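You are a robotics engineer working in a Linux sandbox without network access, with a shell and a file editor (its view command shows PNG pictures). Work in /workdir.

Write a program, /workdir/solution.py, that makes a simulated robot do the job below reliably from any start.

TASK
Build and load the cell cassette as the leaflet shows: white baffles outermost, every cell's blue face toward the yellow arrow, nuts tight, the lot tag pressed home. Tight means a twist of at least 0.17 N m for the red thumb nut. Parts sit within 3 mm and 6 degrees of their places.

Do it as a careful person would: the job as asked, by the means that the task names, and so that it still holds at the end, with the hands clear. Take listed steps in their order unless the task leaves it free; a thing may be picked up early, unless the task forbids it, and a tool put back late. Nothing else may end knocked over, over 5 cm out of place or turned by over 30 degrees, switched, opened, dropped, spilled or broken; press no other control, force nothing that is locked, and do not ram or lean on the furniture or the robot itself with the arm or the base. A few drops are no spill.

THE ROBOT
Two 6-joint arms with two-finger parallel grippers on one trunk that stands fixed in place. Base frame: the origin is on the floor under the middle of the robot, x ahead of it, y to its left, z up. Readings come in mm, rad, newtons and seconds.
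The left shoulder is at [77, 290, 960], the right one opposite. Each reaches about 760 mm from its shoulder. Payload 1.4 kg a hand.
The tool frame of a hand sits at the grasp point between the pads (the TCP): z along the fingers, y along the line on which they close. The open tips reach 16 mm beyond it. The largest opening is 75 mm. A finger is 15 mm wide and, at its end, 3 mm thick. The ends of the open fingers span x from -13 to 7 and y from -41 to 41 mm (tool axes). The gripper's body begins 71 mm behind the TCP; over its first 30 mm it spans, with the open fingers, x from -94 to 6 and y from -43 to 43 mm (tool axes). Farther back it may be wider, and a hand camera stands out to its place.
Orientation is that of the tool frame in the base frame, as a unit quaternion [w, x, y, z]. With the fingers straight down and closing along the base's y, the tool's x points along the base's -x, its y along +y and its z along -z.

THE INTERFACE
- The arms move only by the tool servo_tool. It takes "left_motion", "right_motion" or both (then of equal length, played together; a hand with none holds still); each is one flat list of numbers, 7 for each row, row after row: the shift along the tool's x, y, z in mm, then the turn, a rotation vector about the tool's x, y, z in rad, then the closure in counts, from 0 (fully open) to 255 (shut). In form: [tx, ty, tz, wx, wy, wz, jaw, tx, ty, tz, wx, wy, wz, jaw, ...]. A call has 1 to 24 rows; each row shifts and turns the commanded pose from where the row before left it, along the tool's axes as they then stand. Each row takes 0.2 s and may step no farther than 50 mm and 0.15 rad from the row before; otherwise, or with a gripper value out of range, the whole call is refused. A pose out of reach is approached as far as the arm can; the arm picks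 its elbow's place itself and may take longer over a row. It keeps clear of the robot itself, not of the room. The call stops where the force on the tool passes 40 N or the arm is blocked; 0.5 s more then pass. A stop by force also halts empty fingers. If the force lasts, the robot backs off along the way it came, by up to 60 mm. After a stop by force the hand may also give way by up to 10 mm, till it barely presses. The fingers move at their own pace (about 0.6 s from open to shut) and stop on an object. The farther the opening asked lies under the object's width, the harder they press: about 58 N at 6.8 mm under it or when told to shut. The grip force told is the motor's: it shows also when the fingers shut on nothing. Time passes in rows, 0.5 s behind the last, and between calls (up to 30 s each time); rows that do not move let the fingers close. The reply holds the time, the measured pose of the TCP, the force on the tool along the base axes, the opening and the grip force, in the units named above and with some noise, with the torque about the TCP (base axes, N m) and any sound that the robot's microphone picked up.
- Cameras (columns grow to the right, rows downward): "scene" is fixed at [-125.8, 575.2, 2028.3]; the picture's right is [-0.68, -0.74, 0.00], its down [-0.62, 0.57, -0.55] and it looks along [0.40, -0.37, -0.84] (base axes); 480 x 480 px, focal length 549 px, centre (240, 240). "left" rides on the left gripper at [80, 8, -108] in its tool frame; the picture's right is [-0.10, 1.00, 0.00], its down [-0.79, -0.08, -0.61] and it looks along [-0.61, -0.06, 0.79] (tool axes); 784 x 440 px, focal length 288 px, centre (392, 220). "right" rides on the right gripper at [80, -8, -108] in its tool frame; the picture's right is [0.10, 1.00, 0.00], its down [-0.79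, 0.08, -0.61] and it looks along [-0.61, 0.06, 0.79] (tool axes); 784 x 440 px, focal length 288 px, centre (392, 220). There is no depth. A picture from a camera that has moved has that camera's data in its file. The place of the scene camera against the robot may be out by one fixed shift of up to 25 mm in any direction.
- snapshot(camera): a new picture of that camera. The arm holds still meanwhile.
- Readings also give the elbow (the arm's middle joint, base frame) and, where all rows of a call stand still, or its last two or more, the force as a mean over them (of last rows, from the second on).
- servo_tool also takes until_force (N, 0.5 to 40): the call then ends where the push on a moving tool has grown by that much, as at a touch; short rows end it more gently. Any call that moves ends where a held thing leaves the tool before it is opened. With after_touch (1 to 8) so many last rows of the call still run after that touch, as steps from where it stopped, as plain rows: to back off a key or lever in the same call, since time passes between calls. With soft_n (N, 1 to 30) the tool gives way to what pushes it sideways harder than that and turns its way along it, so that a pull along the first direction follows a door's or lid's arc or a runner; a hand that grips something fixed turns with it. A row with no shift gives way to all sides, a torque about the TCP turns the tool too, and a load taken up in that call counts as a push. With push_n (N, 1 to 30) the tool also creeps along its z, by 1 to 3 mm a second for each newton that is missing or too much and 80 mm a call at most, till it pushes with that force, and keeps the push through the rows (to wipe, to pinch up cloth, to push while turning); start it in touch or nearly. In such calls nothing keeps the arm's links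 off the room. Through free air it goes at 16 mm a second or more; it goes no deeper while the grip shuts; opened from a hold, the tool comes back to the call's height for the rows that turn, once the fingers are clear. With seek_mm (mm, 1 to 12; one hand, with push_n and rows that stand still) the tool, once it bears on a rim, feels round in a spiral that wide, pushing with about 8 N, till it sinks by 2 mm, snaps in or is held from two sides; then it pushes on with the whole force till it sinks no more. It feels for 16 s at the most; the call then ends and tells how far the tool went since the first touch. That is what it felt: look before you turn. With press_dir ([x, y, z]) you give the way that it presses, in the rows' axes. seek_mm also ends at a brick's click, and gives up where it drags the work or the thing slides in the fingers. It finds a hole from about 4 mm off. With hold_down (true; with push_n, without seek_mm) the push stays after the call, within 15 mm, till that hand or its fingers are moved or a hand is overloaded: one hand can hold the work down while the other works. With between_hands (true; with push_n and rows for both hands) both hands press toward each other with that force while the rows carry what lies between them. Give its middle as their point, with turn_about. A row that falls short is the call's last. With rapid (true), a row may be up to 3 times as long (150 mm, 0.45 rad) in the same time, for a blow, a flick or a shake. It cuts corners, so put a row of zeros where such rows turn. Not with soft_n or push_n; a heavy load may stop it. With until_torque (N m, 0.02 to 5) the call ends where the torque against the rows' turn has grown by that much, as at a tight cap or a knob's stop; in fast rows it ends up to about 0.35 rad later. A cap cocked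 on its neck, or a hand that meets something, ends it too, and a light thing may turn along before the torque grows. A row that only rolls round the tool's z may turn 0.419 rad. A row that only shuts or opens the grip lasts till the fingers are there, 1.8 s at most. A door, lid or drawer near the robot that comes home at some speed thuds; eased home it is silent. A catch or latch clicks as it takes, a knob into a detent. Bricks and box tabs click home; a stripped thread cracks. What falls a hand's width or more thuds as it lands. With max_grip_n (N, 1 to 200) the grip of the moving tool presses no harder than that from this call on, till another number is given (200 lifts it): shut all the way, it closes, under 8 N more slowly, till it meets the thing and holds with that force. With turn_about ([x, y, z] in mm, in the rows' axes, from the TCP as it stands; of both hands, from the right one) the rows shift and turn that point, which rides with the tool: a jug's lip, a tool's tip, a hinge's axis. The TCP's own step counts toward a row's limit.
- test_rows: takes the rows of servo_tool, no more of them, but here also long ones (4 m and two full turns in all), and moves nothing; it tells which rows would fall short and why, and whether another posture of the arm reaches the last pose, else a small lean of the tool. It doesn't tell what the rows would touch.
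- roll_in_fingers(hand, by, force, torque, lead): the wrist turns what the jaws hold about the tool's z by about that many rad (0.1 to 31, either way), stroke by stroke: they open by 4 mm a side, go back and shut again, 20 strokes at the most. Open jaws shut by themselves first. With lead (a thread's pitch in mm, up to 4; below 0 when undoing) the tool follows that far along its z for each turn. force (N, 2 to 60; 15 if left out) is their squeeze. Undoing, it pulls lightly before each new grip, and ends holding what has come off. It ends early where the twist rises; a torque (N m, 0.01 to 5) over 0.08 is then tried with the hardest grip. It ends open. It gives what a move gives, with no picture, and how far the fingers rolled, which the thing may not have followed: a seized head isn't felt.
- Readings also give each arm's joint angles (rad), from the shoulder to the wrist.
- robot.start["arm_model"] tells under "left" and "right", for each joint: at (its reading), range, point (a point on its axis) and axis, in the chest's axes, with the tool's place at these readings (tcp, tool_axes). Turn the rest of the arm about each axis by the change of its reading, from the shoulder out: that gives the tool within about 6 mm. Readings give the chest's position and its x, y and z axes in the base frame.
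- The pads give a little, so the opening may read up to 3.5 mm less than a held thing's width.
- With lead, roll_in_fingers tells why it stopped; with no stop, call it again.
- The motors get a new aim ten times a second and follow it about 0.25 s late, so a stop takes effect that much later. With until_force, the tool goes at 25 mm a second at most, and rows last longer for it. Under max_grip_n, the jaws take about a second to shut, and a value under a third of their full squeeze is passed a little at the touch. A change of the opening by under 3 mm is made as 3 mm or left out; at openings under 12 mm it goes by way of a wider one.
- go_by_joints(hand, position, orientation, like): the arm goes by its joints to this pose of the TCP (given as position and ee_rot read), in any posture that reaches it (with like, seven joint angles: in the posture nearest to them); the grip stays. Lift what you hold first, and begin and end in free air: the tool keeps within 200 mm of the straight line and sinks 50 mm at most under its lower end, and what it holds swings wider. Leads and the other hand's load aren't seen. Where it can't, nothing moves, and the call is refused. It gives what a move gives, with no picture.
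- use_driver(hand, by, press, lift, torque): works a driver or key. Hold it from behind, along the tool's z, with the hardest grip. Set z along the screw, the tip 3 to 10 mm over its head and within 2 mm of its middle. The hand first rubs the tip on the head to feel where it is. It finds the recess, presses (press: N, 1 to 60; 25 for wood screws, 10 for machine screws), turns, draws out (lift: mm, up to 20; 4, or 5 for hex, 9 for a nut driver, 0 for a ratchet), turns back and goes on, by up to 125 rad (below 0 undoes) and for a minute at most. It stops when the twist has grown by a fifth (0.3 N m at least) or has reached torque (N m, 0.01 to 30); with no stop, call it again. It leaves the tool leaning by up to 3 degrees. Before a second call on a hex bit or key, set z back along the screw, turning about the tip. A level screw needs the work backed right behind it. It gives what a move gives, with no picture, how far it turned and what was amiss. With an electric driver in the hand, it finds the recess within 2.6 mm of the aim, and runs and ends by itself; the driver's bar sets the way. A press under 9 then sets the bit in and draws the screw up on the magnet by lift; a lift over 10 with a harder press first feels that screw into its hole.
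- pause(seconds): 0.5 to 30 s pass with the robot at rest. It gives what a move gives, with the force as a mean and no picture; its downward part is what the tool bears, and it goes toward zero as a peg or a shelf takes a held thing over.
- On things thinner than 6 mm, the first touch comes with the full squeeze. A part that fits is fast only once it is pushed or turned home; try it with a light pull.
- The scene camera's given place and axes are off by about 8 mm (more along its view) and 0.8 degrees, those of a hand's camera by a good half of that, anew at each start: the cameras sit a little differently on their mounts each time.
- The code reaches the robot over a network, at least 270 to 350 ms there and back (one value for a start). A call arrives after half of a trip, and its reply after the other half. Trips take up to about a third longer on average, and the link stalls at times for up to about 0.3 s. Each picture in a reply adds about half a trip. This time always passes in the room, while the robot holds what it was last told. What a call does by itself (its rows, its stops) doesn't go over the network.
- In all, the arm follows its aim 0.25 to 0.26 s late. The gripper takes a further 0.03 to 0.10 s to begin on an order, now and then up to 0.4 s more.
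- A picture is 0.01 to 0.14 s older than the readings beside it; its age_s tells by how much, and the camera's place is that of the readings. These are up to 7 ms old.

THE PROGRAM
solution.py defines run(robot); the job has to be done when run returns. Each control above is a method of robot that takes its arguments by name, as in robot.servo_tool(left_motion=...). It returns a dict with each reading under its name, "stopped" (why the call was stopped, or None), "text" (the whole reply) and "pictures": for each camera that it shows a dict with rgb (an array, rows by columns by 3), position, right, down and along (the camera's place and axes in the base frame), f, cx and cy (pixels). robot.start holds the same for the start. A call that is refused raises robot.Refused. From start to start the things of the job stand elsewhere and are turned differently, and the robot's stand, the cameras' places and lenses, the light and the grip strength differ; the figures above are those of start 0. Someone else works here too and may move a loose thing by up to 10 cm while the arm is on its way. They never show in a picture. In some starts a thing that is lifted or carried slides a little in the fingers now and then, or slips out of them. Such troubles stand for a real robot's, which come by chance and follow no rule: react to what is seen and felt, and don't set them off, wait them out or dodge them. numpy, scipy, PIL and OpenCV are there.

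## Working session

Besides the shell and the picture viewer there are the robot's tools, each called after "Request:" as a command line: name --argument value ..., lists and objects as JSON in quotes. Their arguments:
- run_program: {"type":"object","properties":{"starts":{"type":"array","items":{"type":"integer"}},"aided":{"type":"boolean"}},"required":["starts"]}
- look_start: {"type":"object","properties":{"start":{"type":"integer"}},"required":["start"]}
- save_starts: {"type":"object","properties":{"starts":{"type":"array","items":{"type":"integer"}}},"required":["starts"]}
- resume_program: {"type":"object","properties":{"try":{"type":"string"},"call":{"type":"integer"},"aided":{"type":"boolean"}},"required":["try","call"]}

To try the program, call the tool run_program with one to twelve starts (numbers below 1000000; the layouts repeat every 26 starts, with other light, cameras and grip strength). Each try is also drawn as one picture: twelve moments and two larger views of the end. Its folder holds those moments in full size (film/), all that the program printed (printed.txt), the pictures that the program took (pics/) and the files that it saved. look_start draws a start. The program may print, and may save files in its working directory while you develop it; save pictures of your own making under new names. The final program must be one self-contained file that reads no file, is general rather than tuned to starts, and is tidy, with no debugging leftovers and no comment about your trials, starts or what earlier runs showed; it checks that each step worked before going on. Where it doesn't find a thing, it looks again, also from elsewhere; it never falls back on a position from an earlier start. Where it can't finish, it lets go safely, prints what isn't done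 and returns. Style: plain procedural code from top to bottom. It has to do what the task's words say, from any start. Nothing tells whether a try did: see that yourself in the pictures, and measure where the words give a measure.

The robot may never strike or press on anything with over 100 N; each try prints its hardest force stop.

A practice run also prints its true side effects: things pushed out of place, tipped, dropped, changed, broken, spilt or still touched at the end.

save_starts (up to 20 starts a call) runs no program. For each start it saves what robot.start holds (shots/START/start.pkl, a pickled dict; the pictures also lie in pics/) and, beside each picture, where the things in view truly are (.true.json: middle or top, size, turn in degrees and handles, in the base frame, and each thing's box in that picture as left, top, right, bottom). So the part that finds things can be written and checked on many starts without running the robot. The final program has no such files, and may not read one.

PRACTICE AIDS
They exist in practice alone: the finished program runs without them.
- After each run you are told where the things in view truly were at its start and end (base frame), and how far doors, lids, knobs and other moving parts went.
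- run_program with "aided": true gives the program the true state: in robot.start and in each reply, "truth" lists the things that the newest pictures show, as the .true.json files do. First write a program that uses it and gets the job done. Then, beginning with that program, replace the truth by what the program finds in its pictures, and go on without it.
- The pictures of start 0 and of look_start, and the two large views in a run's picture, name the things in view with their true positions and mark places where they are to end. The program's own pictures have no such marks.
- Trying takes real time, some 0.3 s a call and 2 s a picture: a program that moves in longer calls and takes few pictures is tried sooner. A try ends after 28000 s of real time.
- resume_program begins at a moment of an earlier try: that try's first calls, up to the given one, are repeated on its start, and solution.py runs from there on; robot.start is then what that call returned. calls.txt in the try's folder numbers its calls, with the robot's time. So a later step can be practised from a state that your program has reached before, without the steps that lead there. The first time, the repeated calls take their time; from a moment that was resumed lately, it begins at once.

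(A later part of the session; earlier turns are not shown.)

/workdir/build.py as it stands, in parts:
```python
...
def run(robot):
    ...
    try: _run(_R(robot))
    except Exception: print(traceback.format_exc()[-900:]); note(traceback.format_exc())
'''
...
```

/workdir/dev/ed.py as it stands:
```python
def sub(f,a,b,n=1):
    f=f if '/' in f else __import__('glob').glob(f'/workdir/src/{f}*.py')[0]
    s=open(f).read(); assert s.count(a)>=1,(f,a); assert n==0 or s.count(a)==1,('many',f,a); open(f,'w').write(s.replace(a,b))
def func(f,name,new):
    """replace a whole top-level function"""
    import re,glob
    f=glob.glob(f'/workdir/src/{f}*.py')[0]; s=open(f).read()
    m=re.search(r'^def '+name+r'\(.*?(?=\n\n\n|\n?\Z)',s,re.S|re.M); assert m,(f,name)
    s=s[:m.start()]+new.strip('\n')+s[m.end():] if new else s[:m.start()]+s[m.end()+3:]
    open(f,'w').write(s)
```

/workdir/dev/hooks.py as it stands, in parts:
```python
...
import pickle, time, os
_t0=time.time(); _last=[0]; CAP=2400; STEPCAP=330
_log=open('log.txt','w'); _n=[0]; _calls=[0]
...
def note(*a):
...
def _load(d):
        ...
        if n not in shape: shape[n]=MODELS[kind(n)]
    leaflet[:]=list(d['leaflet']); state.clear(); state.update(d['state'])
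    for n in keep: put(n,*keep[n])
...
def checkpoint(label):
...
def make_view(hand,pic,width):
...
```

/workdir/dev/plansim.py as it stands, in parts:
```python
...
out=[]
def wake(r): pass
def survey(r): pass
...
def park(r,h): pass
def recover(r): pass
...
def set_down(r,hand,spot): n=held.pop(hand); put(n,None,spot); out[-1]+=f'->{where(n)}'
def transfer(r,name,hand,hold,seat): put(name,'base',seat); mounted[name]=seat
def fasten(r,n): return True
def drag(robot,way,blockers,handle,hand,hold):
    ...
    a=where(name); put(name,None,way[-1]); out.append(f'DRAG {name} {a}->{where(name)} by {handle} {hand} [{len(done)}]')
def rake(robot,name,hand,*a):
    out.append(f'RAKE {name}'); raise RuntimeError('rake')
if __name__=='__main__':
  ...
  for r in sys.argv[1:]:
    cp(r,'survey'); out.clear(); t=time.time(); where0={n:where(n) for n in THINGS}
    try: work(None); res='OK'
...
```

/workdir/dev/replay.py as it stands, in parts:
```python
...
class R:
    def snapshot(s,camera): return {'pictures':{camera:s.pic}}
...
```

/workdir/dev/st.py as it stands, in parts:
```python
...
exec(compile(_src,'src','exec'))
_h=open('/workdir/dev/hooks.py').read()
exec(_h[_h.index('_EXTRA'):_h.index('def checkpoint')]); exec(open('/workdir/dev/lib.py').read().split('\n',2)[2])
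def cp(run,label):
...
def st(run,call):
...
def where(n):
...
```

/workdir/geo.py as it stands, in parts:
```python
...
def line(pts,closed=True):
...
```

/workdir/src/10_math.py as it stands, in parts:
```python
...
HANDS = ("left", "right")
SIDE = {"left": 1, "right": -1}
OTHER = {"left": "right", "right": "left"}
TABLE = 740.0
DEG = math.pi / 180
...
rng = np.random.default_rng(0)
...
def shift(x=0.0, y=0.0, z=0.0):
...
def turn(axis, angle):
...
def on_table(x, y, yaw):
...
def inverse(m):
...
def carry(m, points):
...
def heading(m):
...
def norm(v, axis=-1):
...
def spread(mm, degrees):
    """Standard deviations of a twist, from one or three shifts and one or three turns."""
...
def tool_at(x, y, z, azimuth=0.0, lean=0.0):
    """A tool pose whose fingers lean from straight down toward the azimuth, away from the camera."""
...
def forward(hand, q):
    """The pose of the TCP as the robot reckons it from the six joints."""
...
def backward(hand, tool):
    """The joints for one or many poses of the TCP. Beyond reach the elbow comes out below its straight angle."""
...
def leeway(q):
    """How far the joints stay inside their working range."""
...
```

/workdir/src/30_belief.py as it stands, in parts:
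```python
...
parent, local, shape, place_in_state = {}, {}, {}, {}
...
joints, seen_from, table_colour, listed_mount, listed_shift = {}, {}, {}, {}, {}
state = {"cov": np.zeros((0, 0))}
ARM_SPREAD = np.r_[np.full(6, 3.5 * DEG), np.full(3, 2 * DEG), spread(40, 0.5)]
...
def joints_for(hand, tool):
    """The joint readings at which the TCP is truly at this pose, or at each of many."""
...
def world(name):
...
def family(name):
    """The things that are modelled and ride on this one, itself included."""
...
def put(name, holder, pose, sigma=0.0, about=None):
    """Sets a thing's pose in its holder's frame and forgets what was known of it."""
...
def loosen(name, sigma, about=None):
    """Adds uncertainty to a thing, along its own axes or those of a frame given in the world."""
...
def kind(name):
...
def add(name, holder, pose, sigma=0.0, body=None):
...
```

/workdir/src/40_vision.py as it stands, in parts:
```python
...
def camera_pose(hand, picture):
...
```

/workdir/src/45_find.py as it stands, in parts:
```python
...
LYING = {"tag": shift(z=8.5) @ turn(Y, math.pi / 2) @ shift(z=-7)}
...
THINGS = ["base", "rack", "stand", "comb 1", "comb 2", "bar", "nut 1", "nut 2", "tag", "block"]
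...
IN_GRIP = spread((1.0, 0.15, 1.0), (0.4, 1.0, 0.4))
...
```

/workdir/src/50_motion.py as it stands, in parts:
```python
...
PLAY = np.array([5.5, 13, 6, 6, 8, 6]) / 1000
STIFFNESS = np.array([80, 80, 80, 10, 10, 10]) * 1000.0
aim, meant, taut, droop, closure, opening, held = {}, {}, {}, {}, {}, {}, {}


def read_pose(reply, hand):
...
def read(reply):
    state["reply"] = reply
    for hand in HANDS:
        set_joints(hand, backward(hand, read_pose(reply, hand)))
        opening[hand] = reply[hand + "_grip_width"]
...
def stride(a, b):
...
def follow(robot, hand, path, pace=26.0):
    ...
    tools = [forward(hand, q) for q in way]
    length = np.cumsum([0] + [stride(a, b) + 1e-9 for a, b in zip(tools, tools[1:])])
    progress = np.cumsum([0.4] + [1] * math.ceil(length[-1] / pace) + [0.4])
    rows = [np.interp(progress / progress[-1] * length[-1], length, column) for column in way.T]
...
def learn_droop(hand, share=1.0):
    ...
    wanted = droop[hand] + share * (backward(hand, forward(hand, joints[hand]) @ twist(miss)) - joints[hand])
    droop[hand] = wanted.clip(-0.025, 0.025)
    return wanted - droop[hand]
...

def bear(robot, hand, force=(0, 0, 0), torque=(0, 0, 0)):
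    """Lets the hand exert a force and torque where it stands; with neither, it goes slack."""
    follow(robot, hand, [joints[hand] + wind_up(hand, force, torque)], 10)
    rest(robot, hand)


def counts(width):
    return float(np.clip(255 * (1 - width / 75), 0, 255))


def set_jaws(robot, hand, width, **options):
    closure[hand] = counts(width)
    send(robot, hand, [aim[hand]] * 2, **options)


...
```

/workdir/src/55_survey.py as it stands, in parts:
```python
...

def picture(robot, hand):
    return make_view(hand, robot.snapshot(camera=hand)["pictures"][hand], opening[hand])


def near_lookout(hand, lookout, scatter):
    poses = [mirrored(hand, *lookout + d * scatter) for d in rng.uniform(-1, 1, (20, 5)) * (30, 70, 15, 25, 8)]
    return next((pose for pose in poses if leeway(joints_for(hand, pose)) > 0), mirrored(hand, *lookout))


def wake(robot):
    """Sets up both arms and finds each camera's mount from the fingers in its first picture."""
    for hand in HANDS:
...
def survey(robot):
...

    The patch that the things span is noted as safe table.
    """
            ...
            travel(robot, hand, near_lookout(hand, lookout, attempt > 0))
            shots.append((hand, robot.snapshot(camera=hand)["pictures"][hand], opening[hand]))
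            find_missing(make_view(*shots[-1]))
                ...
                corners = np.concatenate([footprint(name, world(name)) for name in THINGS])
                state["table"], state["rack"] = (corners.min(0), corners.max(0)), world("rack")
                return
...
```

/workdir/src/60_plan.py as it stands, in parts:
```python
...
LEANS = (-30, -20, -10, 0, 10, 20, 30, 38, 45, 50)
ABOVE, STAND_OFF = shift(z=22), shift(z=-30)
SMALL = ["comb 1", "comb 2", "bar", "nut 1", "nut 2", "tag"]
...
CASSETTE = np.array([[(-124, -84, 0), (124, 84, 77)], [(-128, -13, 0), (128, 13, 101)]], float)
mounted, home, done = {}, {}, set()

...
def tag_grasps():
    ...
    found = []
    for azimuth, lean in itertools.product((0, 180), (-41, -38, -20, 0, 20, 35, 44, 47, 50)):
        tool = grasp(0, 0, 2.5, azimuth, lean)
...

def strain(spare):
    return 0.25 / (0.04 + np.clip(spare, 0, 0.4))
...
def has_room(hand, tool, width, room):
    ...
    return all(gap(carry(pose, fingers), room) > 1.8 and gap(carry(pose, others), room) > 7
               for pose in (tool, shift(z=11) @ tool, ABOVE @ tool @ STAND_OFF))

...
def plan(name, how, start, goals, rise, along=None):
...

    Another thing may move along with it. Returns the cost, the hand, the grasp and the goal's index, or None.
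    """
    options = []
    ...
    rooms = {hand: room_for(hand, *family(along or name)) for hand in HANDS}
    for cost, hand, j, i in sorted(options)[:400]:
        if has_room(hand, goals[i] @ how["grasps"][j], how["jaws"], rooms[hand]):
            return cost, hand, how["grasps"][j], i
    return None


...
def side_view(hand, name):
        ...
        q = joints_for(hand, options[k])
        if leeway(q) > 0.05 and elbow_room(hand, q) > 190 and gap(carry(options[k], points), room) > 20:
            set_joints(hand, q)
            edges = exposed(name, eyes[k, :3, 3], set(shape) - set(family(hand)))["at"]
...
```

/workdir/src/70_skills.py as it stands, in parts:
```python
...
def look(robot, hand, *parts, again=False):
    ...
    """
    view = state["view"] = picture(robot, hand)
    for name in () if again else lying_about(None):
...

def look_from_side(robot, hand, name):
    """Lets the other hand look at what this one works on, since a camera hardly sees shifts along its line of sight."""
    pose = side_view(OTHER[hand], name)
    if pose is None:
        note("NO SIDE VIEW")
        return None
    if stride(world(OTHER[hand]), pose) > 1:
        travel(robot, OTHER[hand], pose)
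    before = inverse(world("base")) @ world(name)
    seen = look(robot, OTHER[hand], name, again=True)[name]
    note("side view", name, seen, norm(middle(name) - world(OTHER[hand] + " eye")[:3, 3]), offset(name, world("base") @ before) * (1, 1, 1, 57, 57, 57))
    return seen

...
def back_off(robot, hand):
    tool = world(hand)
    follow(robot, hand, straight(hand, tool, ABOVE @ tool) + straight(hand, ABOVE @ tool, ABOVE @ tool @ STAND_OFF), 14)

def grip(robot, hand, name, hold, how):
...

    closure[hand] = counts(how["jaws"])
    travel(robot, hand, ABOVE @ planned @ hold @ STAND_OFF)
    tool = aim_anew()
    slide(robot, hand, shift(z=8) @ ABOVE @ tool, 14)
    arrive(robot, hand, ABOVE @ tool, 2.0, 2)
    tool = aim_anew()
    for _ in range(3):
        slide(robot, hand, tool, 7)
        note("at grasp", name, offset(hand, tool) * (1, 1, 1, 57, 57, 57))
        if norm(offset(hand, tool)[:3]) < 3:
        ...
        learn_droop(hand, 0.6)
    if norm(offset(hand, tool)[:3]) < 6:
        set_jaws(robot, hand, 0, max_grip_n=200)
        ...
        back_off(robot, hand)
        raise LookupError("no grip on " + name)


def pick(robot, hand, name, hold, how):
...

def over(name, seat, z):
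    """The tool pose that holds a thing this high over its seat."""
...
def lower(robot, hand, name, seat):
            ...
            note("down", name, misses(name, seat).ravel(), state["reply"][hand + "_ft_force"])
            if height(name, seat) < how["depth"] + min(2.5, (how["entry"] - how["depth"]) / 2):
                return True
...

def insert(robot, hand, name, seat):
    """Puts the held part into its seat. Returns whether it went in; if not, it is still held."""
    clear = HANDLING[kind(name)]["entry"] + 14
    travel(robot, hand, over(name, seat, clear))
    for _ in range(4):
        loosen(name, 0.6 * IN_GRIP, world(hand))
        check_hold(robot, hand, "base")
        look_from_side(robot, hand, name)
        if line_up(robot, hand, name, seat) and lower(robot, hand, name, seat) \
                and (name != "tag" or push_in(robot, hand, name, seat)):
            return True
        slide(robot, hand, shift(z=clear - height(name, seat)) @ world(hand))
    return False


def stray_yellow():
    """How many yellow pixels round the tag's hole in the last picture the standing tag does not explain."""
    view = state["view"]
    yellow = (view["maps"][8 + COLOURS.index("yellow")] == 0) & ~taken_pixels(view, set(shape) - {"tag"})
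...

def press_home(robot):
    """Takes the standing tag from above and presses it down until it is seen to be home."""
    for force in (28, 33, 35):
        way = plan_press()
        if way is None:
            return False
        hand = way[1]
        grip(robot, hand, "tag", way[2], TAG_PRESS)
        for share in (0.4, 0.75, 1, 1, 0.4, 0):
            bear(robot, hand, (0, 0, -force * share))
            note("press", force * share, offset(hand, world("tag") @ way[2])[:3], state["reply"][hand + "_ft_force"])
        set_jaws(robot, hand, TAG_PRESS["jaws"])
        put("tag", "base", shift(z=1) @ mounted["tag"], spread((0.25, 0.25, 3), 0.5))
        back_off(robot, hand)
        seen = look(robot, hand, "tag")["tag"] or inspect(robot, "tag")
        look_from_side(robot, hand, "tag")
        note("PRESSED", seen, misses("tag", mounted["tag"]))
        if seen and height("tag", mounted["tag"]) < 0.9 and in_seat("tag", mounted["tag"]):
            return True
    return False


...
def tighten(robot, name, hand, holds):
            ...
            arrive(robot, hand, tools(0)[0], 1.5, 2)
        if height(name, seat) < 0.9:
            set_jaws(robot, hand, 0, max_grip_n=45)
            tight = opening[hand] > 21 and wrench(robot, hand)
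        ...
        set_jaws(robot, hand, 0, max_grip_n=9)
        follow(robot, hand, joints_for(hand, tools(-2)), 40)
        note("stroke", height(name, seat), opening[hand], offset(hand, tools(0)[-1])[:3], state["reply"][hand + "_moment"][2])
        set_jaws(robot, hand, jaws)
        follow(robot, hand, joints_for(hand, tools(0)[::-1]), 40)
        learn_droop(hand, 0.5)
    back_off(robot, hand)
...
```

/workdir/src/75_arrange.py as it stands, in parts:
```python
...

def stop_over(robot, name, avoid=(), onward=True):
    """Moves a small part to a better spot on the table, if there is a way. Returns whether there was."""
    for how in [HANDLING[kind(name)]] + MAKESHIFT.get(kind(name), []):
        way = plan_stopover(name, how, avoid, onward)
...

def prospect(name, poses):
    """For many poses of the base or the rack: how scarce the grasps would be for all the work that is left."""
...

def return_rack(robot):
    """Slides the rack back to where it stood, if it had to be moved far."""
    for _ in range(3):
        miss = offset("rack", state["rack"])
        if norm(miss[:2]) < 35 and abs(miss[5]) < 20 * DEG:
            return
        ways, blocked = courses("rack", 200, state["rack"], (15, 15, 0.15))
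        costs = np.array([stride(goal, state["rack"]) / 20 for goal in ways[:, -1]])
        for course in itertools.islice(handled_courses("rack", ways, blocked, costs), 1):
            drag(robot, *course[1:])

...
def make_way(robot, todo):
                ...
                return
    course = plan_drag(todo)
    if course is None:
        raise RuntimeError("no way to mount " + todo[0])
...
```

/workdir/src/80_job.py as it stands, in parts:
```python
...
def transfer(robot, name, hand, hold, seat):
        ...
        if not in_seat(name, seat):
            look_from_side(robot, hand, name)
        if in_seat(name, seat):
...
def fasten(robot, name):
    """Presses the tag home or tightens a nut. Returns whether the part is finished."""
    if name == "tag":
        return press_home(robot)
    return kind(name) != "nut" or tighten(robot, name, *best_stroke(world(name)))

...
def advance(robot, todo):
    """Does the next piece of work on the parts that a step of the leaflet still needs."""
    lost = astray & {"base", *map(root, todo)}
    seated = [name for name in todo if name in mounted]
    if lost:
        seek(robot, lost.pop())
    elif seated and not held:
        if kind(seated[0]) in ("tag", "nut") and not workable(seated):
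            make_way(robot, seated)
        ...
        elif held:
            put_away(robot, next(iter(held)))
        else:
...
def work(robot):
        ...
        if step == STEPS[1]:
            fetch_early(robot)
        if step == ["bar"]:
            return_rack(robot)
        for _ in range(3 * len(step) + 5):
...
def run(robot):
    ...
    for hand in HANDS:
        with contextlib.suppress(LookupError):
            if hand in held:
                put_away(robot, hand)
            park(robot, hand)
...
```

View /workdir/v/a.png

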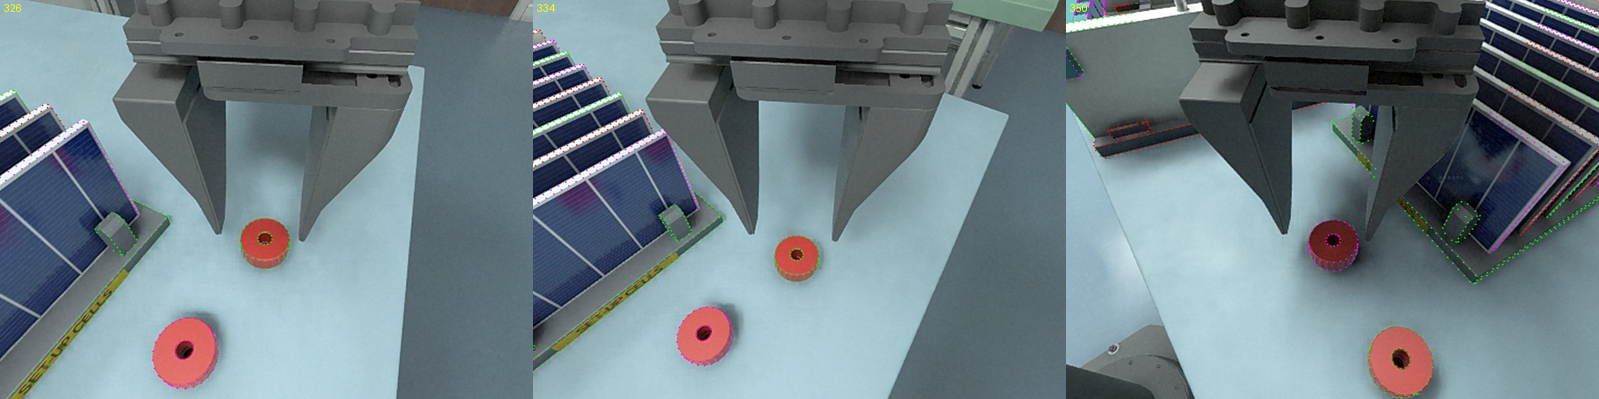

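```bash
cd /workdir && cat > /tmp/e1.py <<'E'
exec(open('/workdir/dev/ed.py').read())
# ---- motion
sub('50','aim, meant, taut, droop, closure, opening, held = {}, {}, {}, {}, {}, {}, {}\n','aim, meant, taut, droop, closure, opening, held = {}, {}, {}, {}, {}, {}, {}\nheard = []\n')
sub('50','''    state["reply"] = reply
''','''    state["reply"] = reply
    heard.extend(line for line in reply["text"].splitlines() if line.startswith("heard"))
''')
sub('50','''    length = np.cumsum([0] + [stride(a, b) + 1e-9 for a, b in zip(tools, tools[1:])])
''','''    steps = [stride(a, b) for a, b in zip(tools, tools[1:])]
    length = np.cumsum(np.r_[0, np.maximum(steps, 200 * abs(np.diff(way, axis=0)).max(1)) + 1e-9])
''')
sub('50','wanted.clip(-0.025, 0.025)','wanted.clip(-DROOP_LIMIT, DROOP_LIMIT)')
sub('50','STIFFNESS = np','DROOP_LIMIT = np.array([30, 50, 80, 60, 40, 40]) / 1000\nSTIFFNESS = np')
func('50','bear','''
def bear(robot, hand, force=(0, 0, 0), torque=(0, 0, 0)):
    """Lets the hand exert a force and torque where it stands; with neither, it goes slack.

    If much of the force is missing afterwards, the robot has let go of the command.
    """
    lead = wind_up(hand, force, torque)
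    share = 0.36 / max(0.36, abs(lead).max())
    follow(robot, hand, [joints[hand] + share * lead], 10)
    rest(robot, hand)
    if norm(state["reply"][hand + "_ft_force"]) < share * norm(force) - 13:
        lose_aim(hand)
        raise LookupError("the arm gave way")
''')
func('50','travel','''
def needs_room(hand, end):
    """Whether the other arm is in the way of a move to these joints."""
    return min(elbow_room(hand, q) for q in np.linspace(joints[hand], end, 8)) < 170


def travel(robot, hand, pose):
    """Takes a hand to a pose in free air; the other hand makes way. A large miss there is put down to the aim."""
    end = joints_for(hand, pose)
    if not leeway(end) > -0.06:
        raise LookupError("out of reach")
    if needs_room(hand, end):
        park(robot, OTHER[hand])
    follow(robot, hand, route(hand, end))
    aim[hand] = forward(hand, backward(hand, aim[hand]) - learn_droop(hand))
''')
# ---- survey
func('55','picture','''
def picture(robot, hand):
    """A picture of a hand's camera, taken again if the arm was still moving, with the hand and its opening."""
    for _ in range(3):
        shot = robot.snapshot(camera=hand)["pictures"][hand]
        if stride(camera_pose(hand, shot) @ inverse(listed_mount[hand]), forward(hand, joints[hand])) < 3:
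            break
        note("RETAKE", stride(camera_pose(hand, shot) @ inverse(listed_mount[hand]), forward(hand, joints[hand])))
        rest(robot, hand)
    return hand, shot, opening[hand]
''')
sub('55','shots.append((hand, robot.snapshot(camera=hand)["pictures"][hand], opening[hand]))','shots.append(picture(robot, hand))')
sub('55','(corners.min(0), corners.max(0)), world("rack")','(corners.min(0) - (0, 80), corners.max(0) + (0, 80)), world("rack")')
sub('55','The patch that the things span is noted as safe table.','The patch that the things span, and a hand\'s width at its sides, is noted as safe table.')
sub('70','view = state["view"] = picture(robot, hand)','view = state["view"] = make_view(*picture(robot, hand))')
# ---- plan
sub('60','(-41, -38, -20, 0, 20, 35, 44, 47, 50)','(-36, -20, 0, 20, 35, 44, 47, 50)')
sub('60','mounted, home, done = {}, {}, set()','mounted, home, done, spoilt = {}, {}, set(), []')
sub('60','''    Another thing may move along with it. Returns the cost, the hand, the grasp and the goal's index, or None.
''','''    Another thing may move along with it. Tool poses at which something went wrong come last. Returns
    the cost, the hand, the grasp and the goal's index, or None.
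''')
sub('60','''    for cost, hand, j, i in sorted(options)[:400]:
        if has_room(hand, goals[i] @ how["grasps"][j], how["jaws"], rooms[hand]):
            return cost, hand, how["grasps"][j], i
    return None
''','''    best = None
    for cost, hand, j, i in sorted(options)[:400]:
        hold = how["grasps"][j]
        if best and cost > best[0]:
            break
        cost += 2 * sum(stride(pose @ hold, tool) < 45 for tool in spoilt for pose in (world(name), goals[i]))
        if (not best or cost < best[0]) and has_room(hand, goals[i] @ hold, how["jaws"], rooms[hand]):
            best = cost, hand, hold, i
    return best
''')
sub('60','''def strain(spare):''','''def first_in_reach(hand, tools):
    return next((tool for tool in tools if ease(hand, tool) > 0), tools[-1])


def stand_off(hand, tool):
    """The pose from which a hand comes to a grasp: above it, and as far back as the arm allows."""
    return first_in_reach(hand, [ABOVE @ tool @ shift(z=-back) for back in (30, 20, 10, 0)])


def strain(spare):''')
sub('60','ABOVE, STAND_OFF = shift(z=22), shift(z=-30)','ABOVE = shift(z=22)')
sub('60','ABOVE @ tool @ STAND_OFF))','ABOVE @ tool @ shift(z=-30)))')
sub('60','''        if leeway(q) > 0.05 and elbow_room(hand, q) > 190 and gap(carry(options[k], points), room) > 20:
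''','''        if norm(sight[k]) < 430 and leeway(q) > 0.05 and elbow_room(hand, q) > 190 and not needs_room(hand, q) \\
                and gap(carry(options[k], points), room) > 20:
''')
# ---- skills
func('70','look_from_side','''
def look_from_side(robot, hand, name):
    """Lets the other hand look at what this one works on, since a camera hardly sees shifts along its line of sight."""
    pose = side_view(OTHER[hand], name)
    note("NO SIDE VIEW") if pose is None else 0
    if pose is not None:
        with contextlib.suppress(LookupError):
            if stride(world(OTHER[hand]), pose) > 1:
                travel(robot, OTHER[hand], pose)
            seen = look(robot, OTHER[hand], name, again=True)[name]
            note("side view", name, seen, norm(middle(name) - world(OTHER[hand] + " eye")[:3, 3]))
''')
sub('70','straight(hand, ABOVE @ tool, ABOVE @ tool @ STAND_OFF), 14)','straight(hand, ABOVE @ tool, stand_off(hand, tool)), 14)')
sub('70','''    closure[hand] = counts(how["jaws"])
    travel(robot, hand, ABOVE @ planned @ hold @ STAND_OFF)
    tool = aim_anew()
    slide(robot, hand, shift(z=8) @ ABOVE @ tool, 14)
''','''    closure[hand] = counts(how["jaws"])
    spoilt.append(planned @ hold)
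    travel(robot, hand, stand_off(hand, planned @ hold))
    tool = aim_anew()
    slide(robot, hand, first_in_reach(hand, [shift(z=z) @ ABOVE @ tool for z in (8, 0)]), 14)
''')
sub('70','note("at grasp", name, offset(hand, tool) * (1, 1, 1, 57, 57, 57))','note("at grasp", name, offset(hand, tool) * (1, 1, 1, 57, 57, 57), state["reply"][hand + "_ft_force"])')
sub('70','if norm(offset(hand, tool)[:3]) < 6:','if norm(offset(hand, tool)[:3]) < 7:')
sub('70','''        raise LookupError("no grip on " + name)
''','''        raise LookupError("no grip on " + name)
    spoilt.pop()
''')
sub('70','''def over(name, seat, z):''','''def is_down(name, seat):
    z = misses(name, seat)[:, 2] - HANDLING[kind(name)]["depth"]
    return z.mean() < 2.5 and z.max() < 5


def over(name, seat, z):''')
sub('70','''            if name == "tag":
                look_from_side(robot, hand, name)
''','')
sub('70','if height(name, seat) < how["depth"] + min(2.5, (how["entry"] - how["depth"]) / 2):','if is_down(name, seat):')
func('70','push_in','''
def push(robot, hand, forces):
    """Pushes straight down, harder and harder, until something snaps or the arm can do no more. Returns the former."""
    heard.clear()
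    with contextlib.suppress(LookupError):
        for force in forces:
            bear(robot, hand, (0, 0, -force))
            note("push", force, state["reply"][hand + "_ft_force"], heard)
            if "snap" in " ".join(heard):
                break
    bear(robot, hand, (0, 0, -3))
    state["snapped"] = "snap" in " ".join(heard)
    return state["snapped"]


def resists_pull(robot, hand):
    bear(robot, hand)
    before = world(hand)
    slide(robot, hand, shift(z=8) @ before, 4)
    rest(robot, hand)
    note("pull", (world(hand) - before)[:3, 3], state["reply"][hand + "_ft_force"])
    return (world(hand) - before)[2, 3] < 2.5


def push_in(robot, hand, name, seat):
    """Dips the held tag into its hole and pushes it home, or at least far enough for it to stand."""
    slide(robot, hand, over(name, seat, HANDLING["tag"]["depth"] - 1), 3)
    rest(robot, hand)
    check_hold(robot, hand)
    note("dipped", misses(name, seat).ravel(), state["reply"][hand + "_ft_force"])
    if norm(misses(name, seat)[0, :2]) > 1.8 and height(name, seat) > 8.8:
        return False
    for forces in ((7, 15), (15, 21, 26)):
        if push(robot, hand, forces):
            return True
        loosen(name, IN_GRIP, world(hand))
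        loosen(hand, spread(1.5, 0.3))
        check_hold(robot, hand)
        look_from_side(robot, hand, name)
        note("pushed", forces, misses(name, seat).ravel())
        if height(name, seat) < 5.5 or norm(misses(name, seat)[0, :2]) > 2.5:
            break
    return height(name, seat) < 7 and norm(misses(name, seat)[0, :2]) < 6 or resists_pull(robot, hand)
''')
func('70','insert','''
def insert(robot, hand, name, seat):
    """Puts the held part into its seat. Returns whether it went in; if not, it is still held."""
    def clear():
        return first_in_reach(hand, [over(name, seat, HANDLING[kind(name)]["entry"] + z) for z in (14, 10, 6)])

    travel(robot, hand, clear())
    for attempt in range(8 if name == "tag" else 4):
        loosen(name, 0.6 * IN_GRIP, world(hand))
        check_hold(robot, hand, "base")
        if attempt % 2 == 0:
            look_from_side(robot, hand, name)
        if line_up(robot, hand, name, seat) and (push_in if name == "tag" else lower)(robot, hand, name, seat):
            return True
        slide(robot, hand, shift(z=(clear() - world(hand))[2, 3]) @ world(hand))
    spoilt.append(over(name, seat, HANDLING[kind(name)]["depth"]))
    return False
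''')
func('70','press_home','''
def press_home(robot):
    """Takes the standing tag from above and presses it down until it snaps or is seen to be home."""
    for force in (30, 34, 36):
        way = None if state["snapped"] else plan_press()
        if way is None:
            break
        hand = way[1]
        grip(robot, hand, "tag", way[2], TAG_PRESS)
        push(robot, hand, force * np.array([0.4, 0.65, 0.85, 1, 1]))
        bear(robot, hand)
        set_jaws(robot, hand, TAG_PRESS["jaws"])
        put("tag", "base", shift(z=1) @ mounted["tag"], spread((0.25, 0.25, 3), 0.5))
        back_off(robot, hand)
        seen = look(robot, hand, "tag")["tag"] or inspect(robot, "tag")
        look_from_side(robot, hand, "tag")
        note("PRESSED", seen, state["snapped"], misses("tag", mounted["tag"]))
        if seen and force > 30 and height("tag", mounted["tag"]) < 0.9 and in_seat("tag", mounted["tag"]):
            return True
    return state["snapped"]
''')
sub('70','if height(name, seat) < 0.9:\n            set_jaws','if height(name, seat) < 2.2:\n            set_jaws')
sub('70','''        follow(robot, hand, joints_for(hand, tools(-2)), 40)
''','''        with contextlib.suppress(LookupError):
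            follow(robot, hand, joints_for(hand, tools(-2)), 40)
''')
sub('70','''        follow(robot, hand, joints_for(hand, tools(0)[::-1]), 40)
''','''        stop = np.argmin([stride(tool, world(hand)) for tool in tools(0)])
        follow(robot, hand, joints_for(hand, tools(0)[stop::-1]), 40)
''')
# ---- arrange
sub('75','''def prospect(name, poses):''','''def nearness(name, poses):
    """For many poses of a part: the joints' leeway at its handiest grasp, below zero beyond reach."""
    return np.max([ease(hand, poses[:, None] @ HANDLING[kind(name)]["grasps"]).max(1) for hand in HANDS], 0)


def random_push(name, hand):
    """A push with the fingertips at a part, roughly toward the shoulder: the tool at both ends, and the part's way."""
    lying = world(name) @ inverse(LYING.get(kind(name), np.eye(4)))
    half = max(0, shape[name]["high"][0] - 14)
    lever = lying[:2, 0] * rng.uniform(-half, half)
    outward = math.atan2(*(lying[:2, 3] + lever - (60, 300 * SIDE[hand]))[::-1])
    course = outward + math.pi + rng.normal(0, 0.5)
    if half:
        course = heading(lying) + math.copysign(rng.uniform(1.1, 2.0), math.sin(course - heading(lying)))
    along, run_up, length = np.array([math.cos(course), math.sin(course)]), rng.uniform(14, 42), rng.uniform(25, 75)
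    tool = tool_at(0, 0, 0, outward + rng.normal(0, 0.25), rng.uniform(0.2, 1.2)) @ turn(Z, rng.normal(0, 0.9))
    tips = carry(tool, np.r_[TIP + (0, FORK / 2 + 2, 0), TIP - (0, FORK / 2 + 2, 0)])
    at = lying[:2, 3] + lever - run_up * along - carry(tool, (0, 0, 13))[:2]
    start = shift(*at, TABLE + 3.5 - tips[:, 2].min()) @ tool
    square = np.array([-lever[1], lever[0]])
    spin = square @ along / (lever @ lever + half ** 2 / 3 + 20)
    moves = np.outer(np.linspace(0, length, 4), np.r_[along - spin * square, spin]) + (*lying[:2, 3], heading(lying))
    return start, shift(*along * (run_up + length - 14)) @ start, level_poses(*moves.T) @ inverse(lying) @ world(name)


def plan_rake(name):
    """The push that brings a part best into reach: the hand, its poses at both ends and the part's new pose, or None."""
    options, found = [], []
    for hand in HANDS:
        starts, ends, ways = map(np.array, zip(*(random_push(name, hand) for _ in range(6000))))
        spare = np.minimum(ease(hand, starts, 22), ease(hand, ends, 22))
        usable = np.flatnonzero(spare > 0.02)[:600]
        gain = nearness(name, np.r_[world(name)[None], ways[usable, -1]]).clip(None, 0.3)
        options += [(strain(spare[k]) / 30 - g, hand, starts[k], ends[k], ways[k])
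                    for k, g in zip(usable, gain[1:] - gain[0]) if g > 0.03]
    rooms = {hand: (room_for(hand), room_for(hand, name)) for hand in HANDS}
    others = np.array([footprint(other, world(other)) for other in lying_about(name)])
    for _, hand, start, end, way in sorted(options, key=lambda option: option[0]):
        gaps = apart(footprint(name, way)[:, None], others)
        if (gaps >= np.minimum(gaps[0], 12)).all() and has_room(hand, start, FORK, rooms[hand][0]) \\
                and all(has_room(hand, tool, FORK, rooms[hand][1]) for tool in between(start, end, 3)):
            found.append((hand, start, end, way[-1]))
            with supposing(name, way[-1]):
                if graspable(name):
                    return found[-1]
            if len(found) > 8:
                break
    return found[0] if found else None


def rake(robot, name):
    """Pushes a part that lies beyond all grasps nearer, if there is a way. Returns whether there was."""
    way = plan_rake(name)
    if way:
        hand, start, end, goal = way
        note("RAKE", name, hand, start[:3, 3], start[:3, 2], end[:2, 3], goal[:2, 3])
        before = world(name)
        closure[hand] = counts(FORK)
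        travel(robot, hand, stand_off(hand, start))
        expect(name, before, look(robot, hand, name)[name])
        moved = shift(*(world(name) - before)[:2, 3])
        arrive(robot, hand, ABOVE @ moved @ start, 2.0, 2)
        slide(robot, hand, moved @ start, 7)
        slide(robot, hand, moved @ end, 5)
        put(name, None, goal)
        astray.add(name)
        back_off(robot, hand)
        if not look(robot, hand, name)[name]:
            inspect(robot, name)
        note("RAKED", name, name in astray, world(name)[:2, 3])
    return bool(way)


def prospect(name, poses):''')
sub('75','''

def stop_over(''','''FORK = 12


def stop_over(''')
func('75','return_rack','''
def return_rack(robot):
    """Slides the rack back to where it stood, if it had to be moved far."""
    miss = offset("rack", state["rack"])
    if norm(miss[:2]) > 35 or abs(miss[5]) > 20 * DEG:
        ways, blocked = courses("rack", 200, state["rack"], (15, 15, 0.15))
        costs = np.array([stride(goal, state["rack"]) / 20 for goal in ways[:, -1]])
        for course in itertools.islice(handled_courses("rack", ways, blocked, costs), 1):
            drag(robot, *course[1:])
''')
func('75','fetch_early','''
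def fetch_early(robot, name):
    """Moves a small part that the finished cassette would cut off to where it can be taken later."""
    for _ in range(4):
        if parent[name] is not None or name in astray or graspable(name, built=True):
            return
        if not stop_over(robot, name, onward=False) and (graspable(name) or not rake(robot, name)):
            return
''')
sub('75','''    course = plan_drag(todo)
''','''    if any(rake(robot, name) for name in loose if not graspable(name)):
        return
    course = plan_drag(todo)
''')
# ---- job
sub('80','''    lost = astray & {"base", *map(root, todo)}
    seated = [name for name in todo if name in mounted]
    if lost:''','''    lost = astray & {"base", *map(root, todo)}
    seated = [name for name in todo if name in mounted]
    if set(held.values()) - set(todo):
        empty_hands(robot)
    elif lost:''')
sub('80','''        if kind(seated[0]) in ("tag", "nut") and not workable(seated):''','''        if (kind(seated[0]) == "nut" or seated == ["tag"] and not state["snapped"]) and not workable(seated):''')
sub('80','put_away(robot, next(iter(held)))','empty_hands(robot)')
sub('80','''def transfer(''','''def empty_hands(robot):
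    for hand in list(held):
        put_away(robot, hand)


def transfer(''')
func('80','work','''
def attempt(robot, action, *arguments):
    try:
        action(robot, *arguments)
    except LookupError as trouble:
        print("Trying again:", trouble)
        note("TROUBLE", trouble)
        with contextlib.suppress(LookupError):
            recover(robot)


def work(robot):
    wake(robot)
    survey(robot)
    checkpoint("survey")
    for step in STEPS:
        for name in SMALL * (step == STEPS[1]):
            attempt(robot, fetch_early, name)
            attempt(robot, empty_hands)
        for _ in range(3 * (step == ["bar"])):
            attempt(robot, return_rack)
            attempt(robot, empty_hands)
        for _ in range(3 * len(step) + 8):
            todo = [name for name in step if name not in done]
            if todo:
                attempt(robot, advance, todo)
                checkpoint(todo[0])
        if not done.issuperset(step):
            raise RuntimeError("too many attempts")
''')
sub('30','state = {"cov": np.zeros((0, 0))}','state = {"cov": np.zeros((0, 0)), "snapped": False}')
sub('/workdir/dev/hooks.py','''leaflet[:]=list(d['leaflet']); state.clear(); state.update(d['state'])''','''leaflet[:]=list(d['leaflet']); state.clear(); state['snapped']=False; state.update(d['state']); spoilt.clear()''')
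sub('/workdir/dev/hooks.py','CAP=2400; STEPCAP=330','CAP=3600; STEPCAP=700')
sub('/workdir/build.py','print(traceback.format_exc()[-900:])','print(traceback.format_exc()[-60:])')
sub('/workdir/dev/plansim.py','''def rake(robot,name,hand,*a):
    out.append(f'RAKE {name}'); raise RuntimeError('rake')''','''def rake(robot,name):
    way=plan_rake(name); a=where(name)
    if way: put(name,None,way[3]); out.append(f'RAKE {name} {a}->{where(name)} {way[0]} z{way[1][:3,2].round(2)}')
    else: out.append('norake '+name)
    return bool(way)''')
sub('/workdir/dev/plansim.py','''cp(r,'survey'); out.clear();''','''cp(r,'survey'); c=np.concatenate([footprint(n,world(n)) for n in THINGS]); state['table']=c.min(0)-(0,80),c.max(0)+(0,80); out.clear();''')
E
python /tmp/e1.py && export OMP_NUM_THREADS=1 OPENBLAS_NUM_THREADS=1 && (timeout 560 python dev/plansim.py 015_start8 015_start11 015_start10 027_start19 > /tmp/p1.txt 2>&1 & timeout 560 python dev/plansim.py 015_start13 015_start14 027_start16 > /tmp/p2.txt 2>&1; wait; cat /tmp/p1.txt /tmp/p2.txt | cut -c1-900)
```

```text
015_start8 FAIL no way to mount tag 92 s: aside bar (336, 75, 84)->(451, 511, -164) | aside nut 1 (337, -115, 130)->(337, 286, 85) | DRAG base (488, 30, 89)->(431, 15, 76) by base left [0]
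015_start11 FAIL no way to mount nut 1 61 s: aside tag (621, 402, -81)->(386, 378, -87) | norake nut 1 | aside comb 1 (493, 125, -2)->(487, 403, 23) | aside bar (342, -45, -97)->(444, 447, 19) | DRAG base (534, -78, -76)->(418, -10, -86) by end plate 1 left [2] | aside nut 2 (374, -244, -119)->(356, -500, -81) | DRAG rack (509, -363, -11)->(459, -359, -18) by rack right [5] | DRAG rack (459, -359, -18)->(510, -363, -11) by rack right [14] | RAKE nut 1 (750, -269, 59)->(729, -226, 59) right z[ 0.79 -0.14 -0.6 ] | norake nut 1
015_start10 OK 108 s: aside comb 2 (500, 256, 2)->(501, 551, 1) | aside bar (363, -44, -82)->(472, -364, -174) | DRAG base (559, 67, 83)->(472, 70, 69) by base left [0] | aside tag (367, 436, 103)->(377, 466, 119) | aside comb 2 (500, 256, 2)->(361, 208, 83) | aside nut 1 (378, -293, 58)->(356, -115, 27) | aside nut 2 (387, -230, 131)->(359, -316, 57) | DRAG rack (544, -212, 14)->(494, -212, 30) by rack right [5] | aside nut 1 (378, -293, 58)->(430, 462, 156) | DRAG base (472, 70, 69)->(427, 53, 89) by end plate 1 left [6] | DRAG rack (494, -212, 30)->(545, -211, 14) by rack right [14]
027_start19 OK 54 s: aside nut 1 (393, -115, 147)->(438, -464, -89) | aside bar (377, 45, -102)->(475, 489, -4) | DRAG base (536, -70, -88)->(502, -36, -172) by base right [2] | aside nut 2 (352, -296, -79)->(361, -188, -7) | DRAG rack (509, -317, 8)->(458, -313, 18) by rack right [5] | DRAG base (502, -36, -172)->(460, -50, 179) by end plate 2 right [6] | DRAG rack (458, -313, 18)->(508, -317, 8) by rack right [14]
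015_start13 FAIL no way to mount comb 2 58 s: aside tag (489, 598, 13)->(312, -118, 128) | RAKE comb 2 (631, 162, -93)->(623, 173, -81) left z[ 0.64  0.04 -0.77] | norake comb 2 | norake comb 2 | aside nut 1 (294, 102, 157)->(320, 599, -34) | DRAG base (451, 109, -89)->(374, 114, -102) by end plate 1 left [4] | norake comb 2 | DRAG base (374, 114, -102)->(379, 73, -106) by end plate 1 left [4] | norake comb 2
015_start14 FAIL no way to mount tag 55 s: norake tag | aside comb 2 (487, 129, 15)->(388, 213, 85) | aside nut 1 (466, -181, -121)->(387, -495, 20) | aside bar (408, -70, -92)->(572, -514, -179) | DRAG base (609, -40, 2)->(523, -16, 47) by base right [0] | norake tag | aside comb 2 (487, 129, 15)->(379, 349, -92) | DRAG base (523, -16, 47)->(443, 14, 90) by base right [0] | norake tag
027_start16 OK 130 s: aside comb 1 (575, 157, 3)->(519, 491, -1) | aside bar (444, -25, -96)->(503, -509, -179) | DRAG base (589, -22, 85)->(441, 18, 90) by base right [0] | DRAG base (441, 18, 90)->(441, 25, 87) by base left [0] | DRAG base (441, 25, 87)->(431, 32, 90) by base left [0] | aside comb 2 (556, 408, -8)->(507, 365, -73)
```

```bash
cd /workdir && grep -c -e 'def plan_rake' -e 'def nearness' src/75_arrange.py && grep -n -e 'def push(' -e 'def resists_pull' -e 'def is_down' src/70_skills.py && export OMP_NUM_THREADS=1 OPENBLAS_NUM_THREADS=1 && cat > /tmp/a.py <<'E'
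exec(open('/workdir/dev/st.py').read())
import collections
cp('015_start8','survey')
print({n:where(n) for n in THINGS})
def why(name,how):
    tools=world(name)@how['grasps']
    for hand in HANDS:
        sp=ease(hand,tools,22); o=[]
        for k,t in enumerate(tools):
            if sp[k]>0.02:
                worst=(99,)
                for part in family(hand):
                    for pose in (t,shift(z=11)@t,ABOVE@t@shift(z=-30)):
                        p=carry(pose,hand_points(hand,how['jaws'],[part])); lim=1.8 if 'finger' in part or 'heel' in part else 7
                        for n in [n for n in shape if n.split()[0] not in HANDS]+['chest','table']:
                            g=gap(p,[obstacle(np.eye(4),CHEST)] if n=='chest' else [] if n=='table' else [obstacle(world(n),shape[n]['boxes'])])
                            if n=='table' or g<p[:,2].min()-TABLE: worst=min(worst,(round(g-lim,1),part[len(hand)+1:],n))
                o.append((t[:3,2].round(1).tolist(),worst))
        print(hand,sp.round(2)); [print('   ',x) for x in o]
why('tag',HANDLING['tag']); why('tag',MAKESHIFT['tag'][0])
E
python /tmp/a.py
```

```text
2
180:def is_down(name, seat):
229:def push(robot, hand, forces):
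243:def resists_pull(robot, hand):
{'base': (488, 30, 89), 'rack': (434, -259, 16), 'stand': (576, 408, -109), 'comb 1': (529, 274, -177), 'comb 2': (658, 95, -99), 'bar': (336, 75, 84), 'nut 1': (337, -115, 130), 'nut 2': (636, -131, -107), 'tag': (326, 177, -92), 'block': (393, 370, 89)}
left [ 0.35  0.59  0.66  0.49  0.42  0.41  0.41  0.37  0.41  0.26  0.08 -0.13 -0.31 -0.43 -0.48 -0.52]
    ([0.0, 0.6, -0.8], (np.float64(-1.8), 'finger a', 'bar'))
    ([0.0, 0.3, -0.9], (np.float64(-1.8), 'finger a', 'bar'))
    ([-0.0, -0.0, -1.0], (np.float64(-1.8), 'finger a', 'bar'))
    ([-0.0, -0.3, -0.9], (np.float64(-1.8), 'finger a', 'bar'))
    ([-0.0, -0.6, -0.8], (np.float64(-1.8), 'finger a', 'bar'))
    ([-0.0, -0.7, -0.7], (np.float64(-1.8), 'finger a', 'bar'))
    ([-0.0, -0.7, -0.7], (np.float64(-1.8), 'finger a', 'bar'))
    ([-0.0, -0.8, -0.6], (np.float64(-2.5), 'camera', 'table'))
    ([-0.0, -0.6, -0.8], (np.float64(-1.8), 'finger b', 'bar'))
    ([-0.0, -0.3, -0.9], (np.float64(-1.8), 'finger b', 'bar'))
    ([-0.0, -0.0, -1.0], (np.float64(-1.8), 'finger b', 'bar'))
right [-0.65 -0.63 -0.66 -3.49 -6.63 -8.53 -9.16 -9.78 -9.85 -6.76 -2.96  0.44  0.93  0.93  0.9   0.87]
    ([0.0, 0.3, -0.9], (np.float64(-1.8), 'finger a', 'bar'))
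    ([0.0, 0.6, -0.8], (np.float64(-1.8), 'finger a', 'bar'))
    ([0.0, 0.7, -0.7], (np.float64(-1.8), 'finger a', 'bar'))
    ([0.0, 0.7, -0.7], (np.float64(-1.8), 'finger a', 'bar'))
    ([0.0, 0.8, -0.6], (np.float64(-3.5), 'camera', 'bar'))
left [ 0.15  0.37  0.59  0.75  0.56  0.38  0.22  0.09 -0.   -0.06 -0.65 -0.69 -0.73 -0.79 -0.84 -0.9  -0.96 -1.01 -1.04 -1.07]
    ([-0.5, 0.0, -0.9], (np.float64(-1.8), 'finger a', 'bar'))
    ([-0.3, 0.0, -0.9], (np.float64(-1.8), 'finger a', 'bar'))
    ([-0.2, 0.0, -1.0], (np.float64(-1.8), 'finger b', 'bar'))
    ([-0.0, -0.0, -1.0], (np.float64(-1.8), 'finger b', 'bar'))
    ([0.2, -0.0, -1.0], (np.float64(-1.8), 'finger b', 'bar'))
    ([0.3, -0.0, -0.9], (np.float64(-4.5), 'camera', 'chest'))
    ([0.5, -0.0, -0.9], (np.float64(-7.0), 'camera', 'chest'))
    ([0.6, -0.0, -0.8], (np.float64(-7.0), 'body', 'chest'))
right [-6.57 -5.26 -4.02 -2.84 -1.76 -0.79  0.3   0.48  0.6   0.6   0.02 -0.01 -0.04 -0.74 -1.69 -2.8  -4.04 -5.13 -6.13 -6.86]
    ([0.5, -0.0, -0.9], (np.float64(-7.0), 'camera', 'chest'))
    ([0.6, -0.0, -0.8], (np.float64(-7.0), 'body', 'chest'))
    ([0.7, -0.0, -0.7], (np.float64(-7.0), 'body', 'chest'))
    ([0.8, -0.0, -0.6], (np.float64(-7.0), 'body', 'chest'))
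```

```bash
cd /workdir && export OMP_NUM_THREADS=1 OPENBLAS_NUM_THREADS=1 && cat dev/lib.py | head -12; cat > dev/why.py <<'E'
def blame(hand,t,width,skip=()):
    worst=(99,)
    for part in family(hand):
        if parent[part] in HANDS and part.split()[0] not in HANDS: continue
        for pose in (t,shift(z=11)@t,ABOVE@t@shift(z=-30)):
            p=carry(pose,hand_points(hand,width,[part])); lim=1.8 if 'finger' in part or 'heel' in part else 7
            for n in [n for n in shape if n.split()[0] not in HANDS and n not in skip]+['chest','table','leaflet']:
                g=gap(p,[obstacle(np.eye(4),CHEST)] if n=='chest' else [] if n=='table' else obstacles(hand,list(shape))[:-1] if n=='leaflet' else [obstacle(world(n),shape[n]['boxes'])])
                if n=='table' or g<p[:,2].min()-TABLE: worst=min(worst,(round(float(g-lim),1),part[len(hand)+1:],n))
    return worst
E
cat > /tmp/a.py <<'E'
exec(open('/workdir/dev/st.py').read()); exec(open('/workdir/dev/why.py').read())
import collections
cp('015_start8','survey')
put('bar',None,on_table(451,511,0)); put('nut 1',None,on_table(337,286,0))
how=HANDLING['tag']
for B in (world('base'),on_table(431,15,76*DEG)):
    put('base',None,B)
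    print({h:s.round(2) for h,s in open_grasps('tag',how).items()})
    places=seats('tag').reshape(-1,4,4); goals=world('base')@shift(z=7.5)@places[:,None]@how['grasps']
    for h in HANDS:
        sp=ease(h,goals,8.5)
        for j in range(16):
            ok=np.flatnonzero(sp[:,j]>0.02)
            if len(ok): print(h,j,len(ok),collections.Counter('OK' if b[0]>0 else b[1:] for i in ok[::2] for b in [blame(h,goals[i,j],how['jaws'],['tag'])]).most_common(4))
E
python /tmp/a.py
```

```text
import pickle,sys,time,glob,json,os
for _f in sorted(glob.glob('/workdir/src/[1-4]*.py')): exec(compile(open(_f).read(),_f,'exec'))
np.set_printoptions(precision=2,suppress=True,linewidth=170)
def overlay(view,rgb,names,scale=2):
    im=cv2.resize(rgb,None,fx=scale,fy=scale,interpolation=cv2.INTER_CUBIC); im=(255*(im/max(1,np.percentile(rgb,99.5))).clip(0,1)**.7).astype(np.uint8)
    for i,n in enumerate(names):
        uv=project(view,carry(inverse(world(view['hand']+' eye'))@world(n),visible(view,n)['at']))
        for u,v in uv: cv2.circle(im,(int(((u+.5)*scale-.5)*16),int(((v+.5)*scale-.5)*16)),int(8*scale),[(255,0,0),(0,255,0),(255,0,255)][i%3],-1,cv2.LINE_AA,4)
    return im[::-1,::-1].copy()
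def sheet(ims,out,cols=1):
    ims=list(ims)
    while len(ims)%cols: ims.append(ims[0]*0)
{'left': array([-1.  ,  0.59,  0.66,  0.49,  0.42,  0.41,  0.41, -1.  , -1.  ,  0.26,  0.08, -1.  , -1.  , -1.  , -1.  , -1.  ]), 'right': array([-1.  , -1.  , -1.  , -1.  , -1.  , -1.  , -1.  , -1.  , -1.  , -1.  , -1.  ,  0.44,  0.93,  0.93,  0.9 ,  0.87])}
left 0 7 [(('camera', 'base'), 2), (('body', 'base'), 1), (('carriage', 'base'), 1)]
left 1 8 [(('camera', 'table'), 4)]
left 2 8 [(('camera', 'table'), 4)]
right 0 10 [(('camera', 'baffle 2'), 1), (('body', 'base'), 1), (('carriage', 'base'), 1), (('camera', 'rack'), 1)]
right 1 10 [(('camera', 'table'), 5)]
right 2 2 [(('camera', 'table'), 1)]
right 11 2 [(('heel b', 'table'), 1)]
right 12 2 [(('heel a', 'table'), 1)]
right 13 2 [(('body', 'baffle 1'), 1)]
right 14 2 [(('body', 'baffle 1'), 1)]
right 15 2 [(('body', 'baffle 1'), 1)]
{'left': array([-1.  ,  0.59,  0.66,  0.49,  0.42,  0.41,  0.41, -1.  , -1.  ,  0.26,  0.08, -1.  , -1.  , -1.  , -1.  , -1.  ]), 'right': array([-1.  , -1.  , -1.  , -1.  , -1.  , -1.  , -1.  , -1.  , -1.  , -1.  , -1.  ,  0.44,  0.93,  0.93,  0.9 , -1.  ])}
left 0 9 [(('camera', 'base'), 2), (('body', 'base'), 1), (('carriage', 'base'), 1), ('OK', 1)]
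left 1 9 [(('camera', 'table'), 5)]
left 2 4 [(('camera', 'table'), 2)]
left 12 1 [(('heel a', 'table'), 1)]
left 13 1 [(('heel b', 'base'), 1)]
left 14 1 [(('heel b', 'base'), 1)]
left 15 1 [('OK', 1)]
right 0 12 [(('body', 'cell 5'), 1), (('camera', 'baffle 1'), 1), (('body', 'base'), 1), (('carriage', 'base'), 1)]
right 1 10 [(('camera', 'table'), 5)]
right 11 3 [(('heel a', 'table'), 2)]
right 12 4 [(('heel a', 'table'), 2)]
right 13 4 [(('body', 'baffle 1'), 1), (('body', 'base'), 1)]
right 14 5 [(('body', 'base'), 2), (('body', 'baffle 1'), 1)]
right 15 5 [(('body', 'baffle 1'), 1), (('body', 'base'), 1), (('carriage', 'base'), 1)]
```

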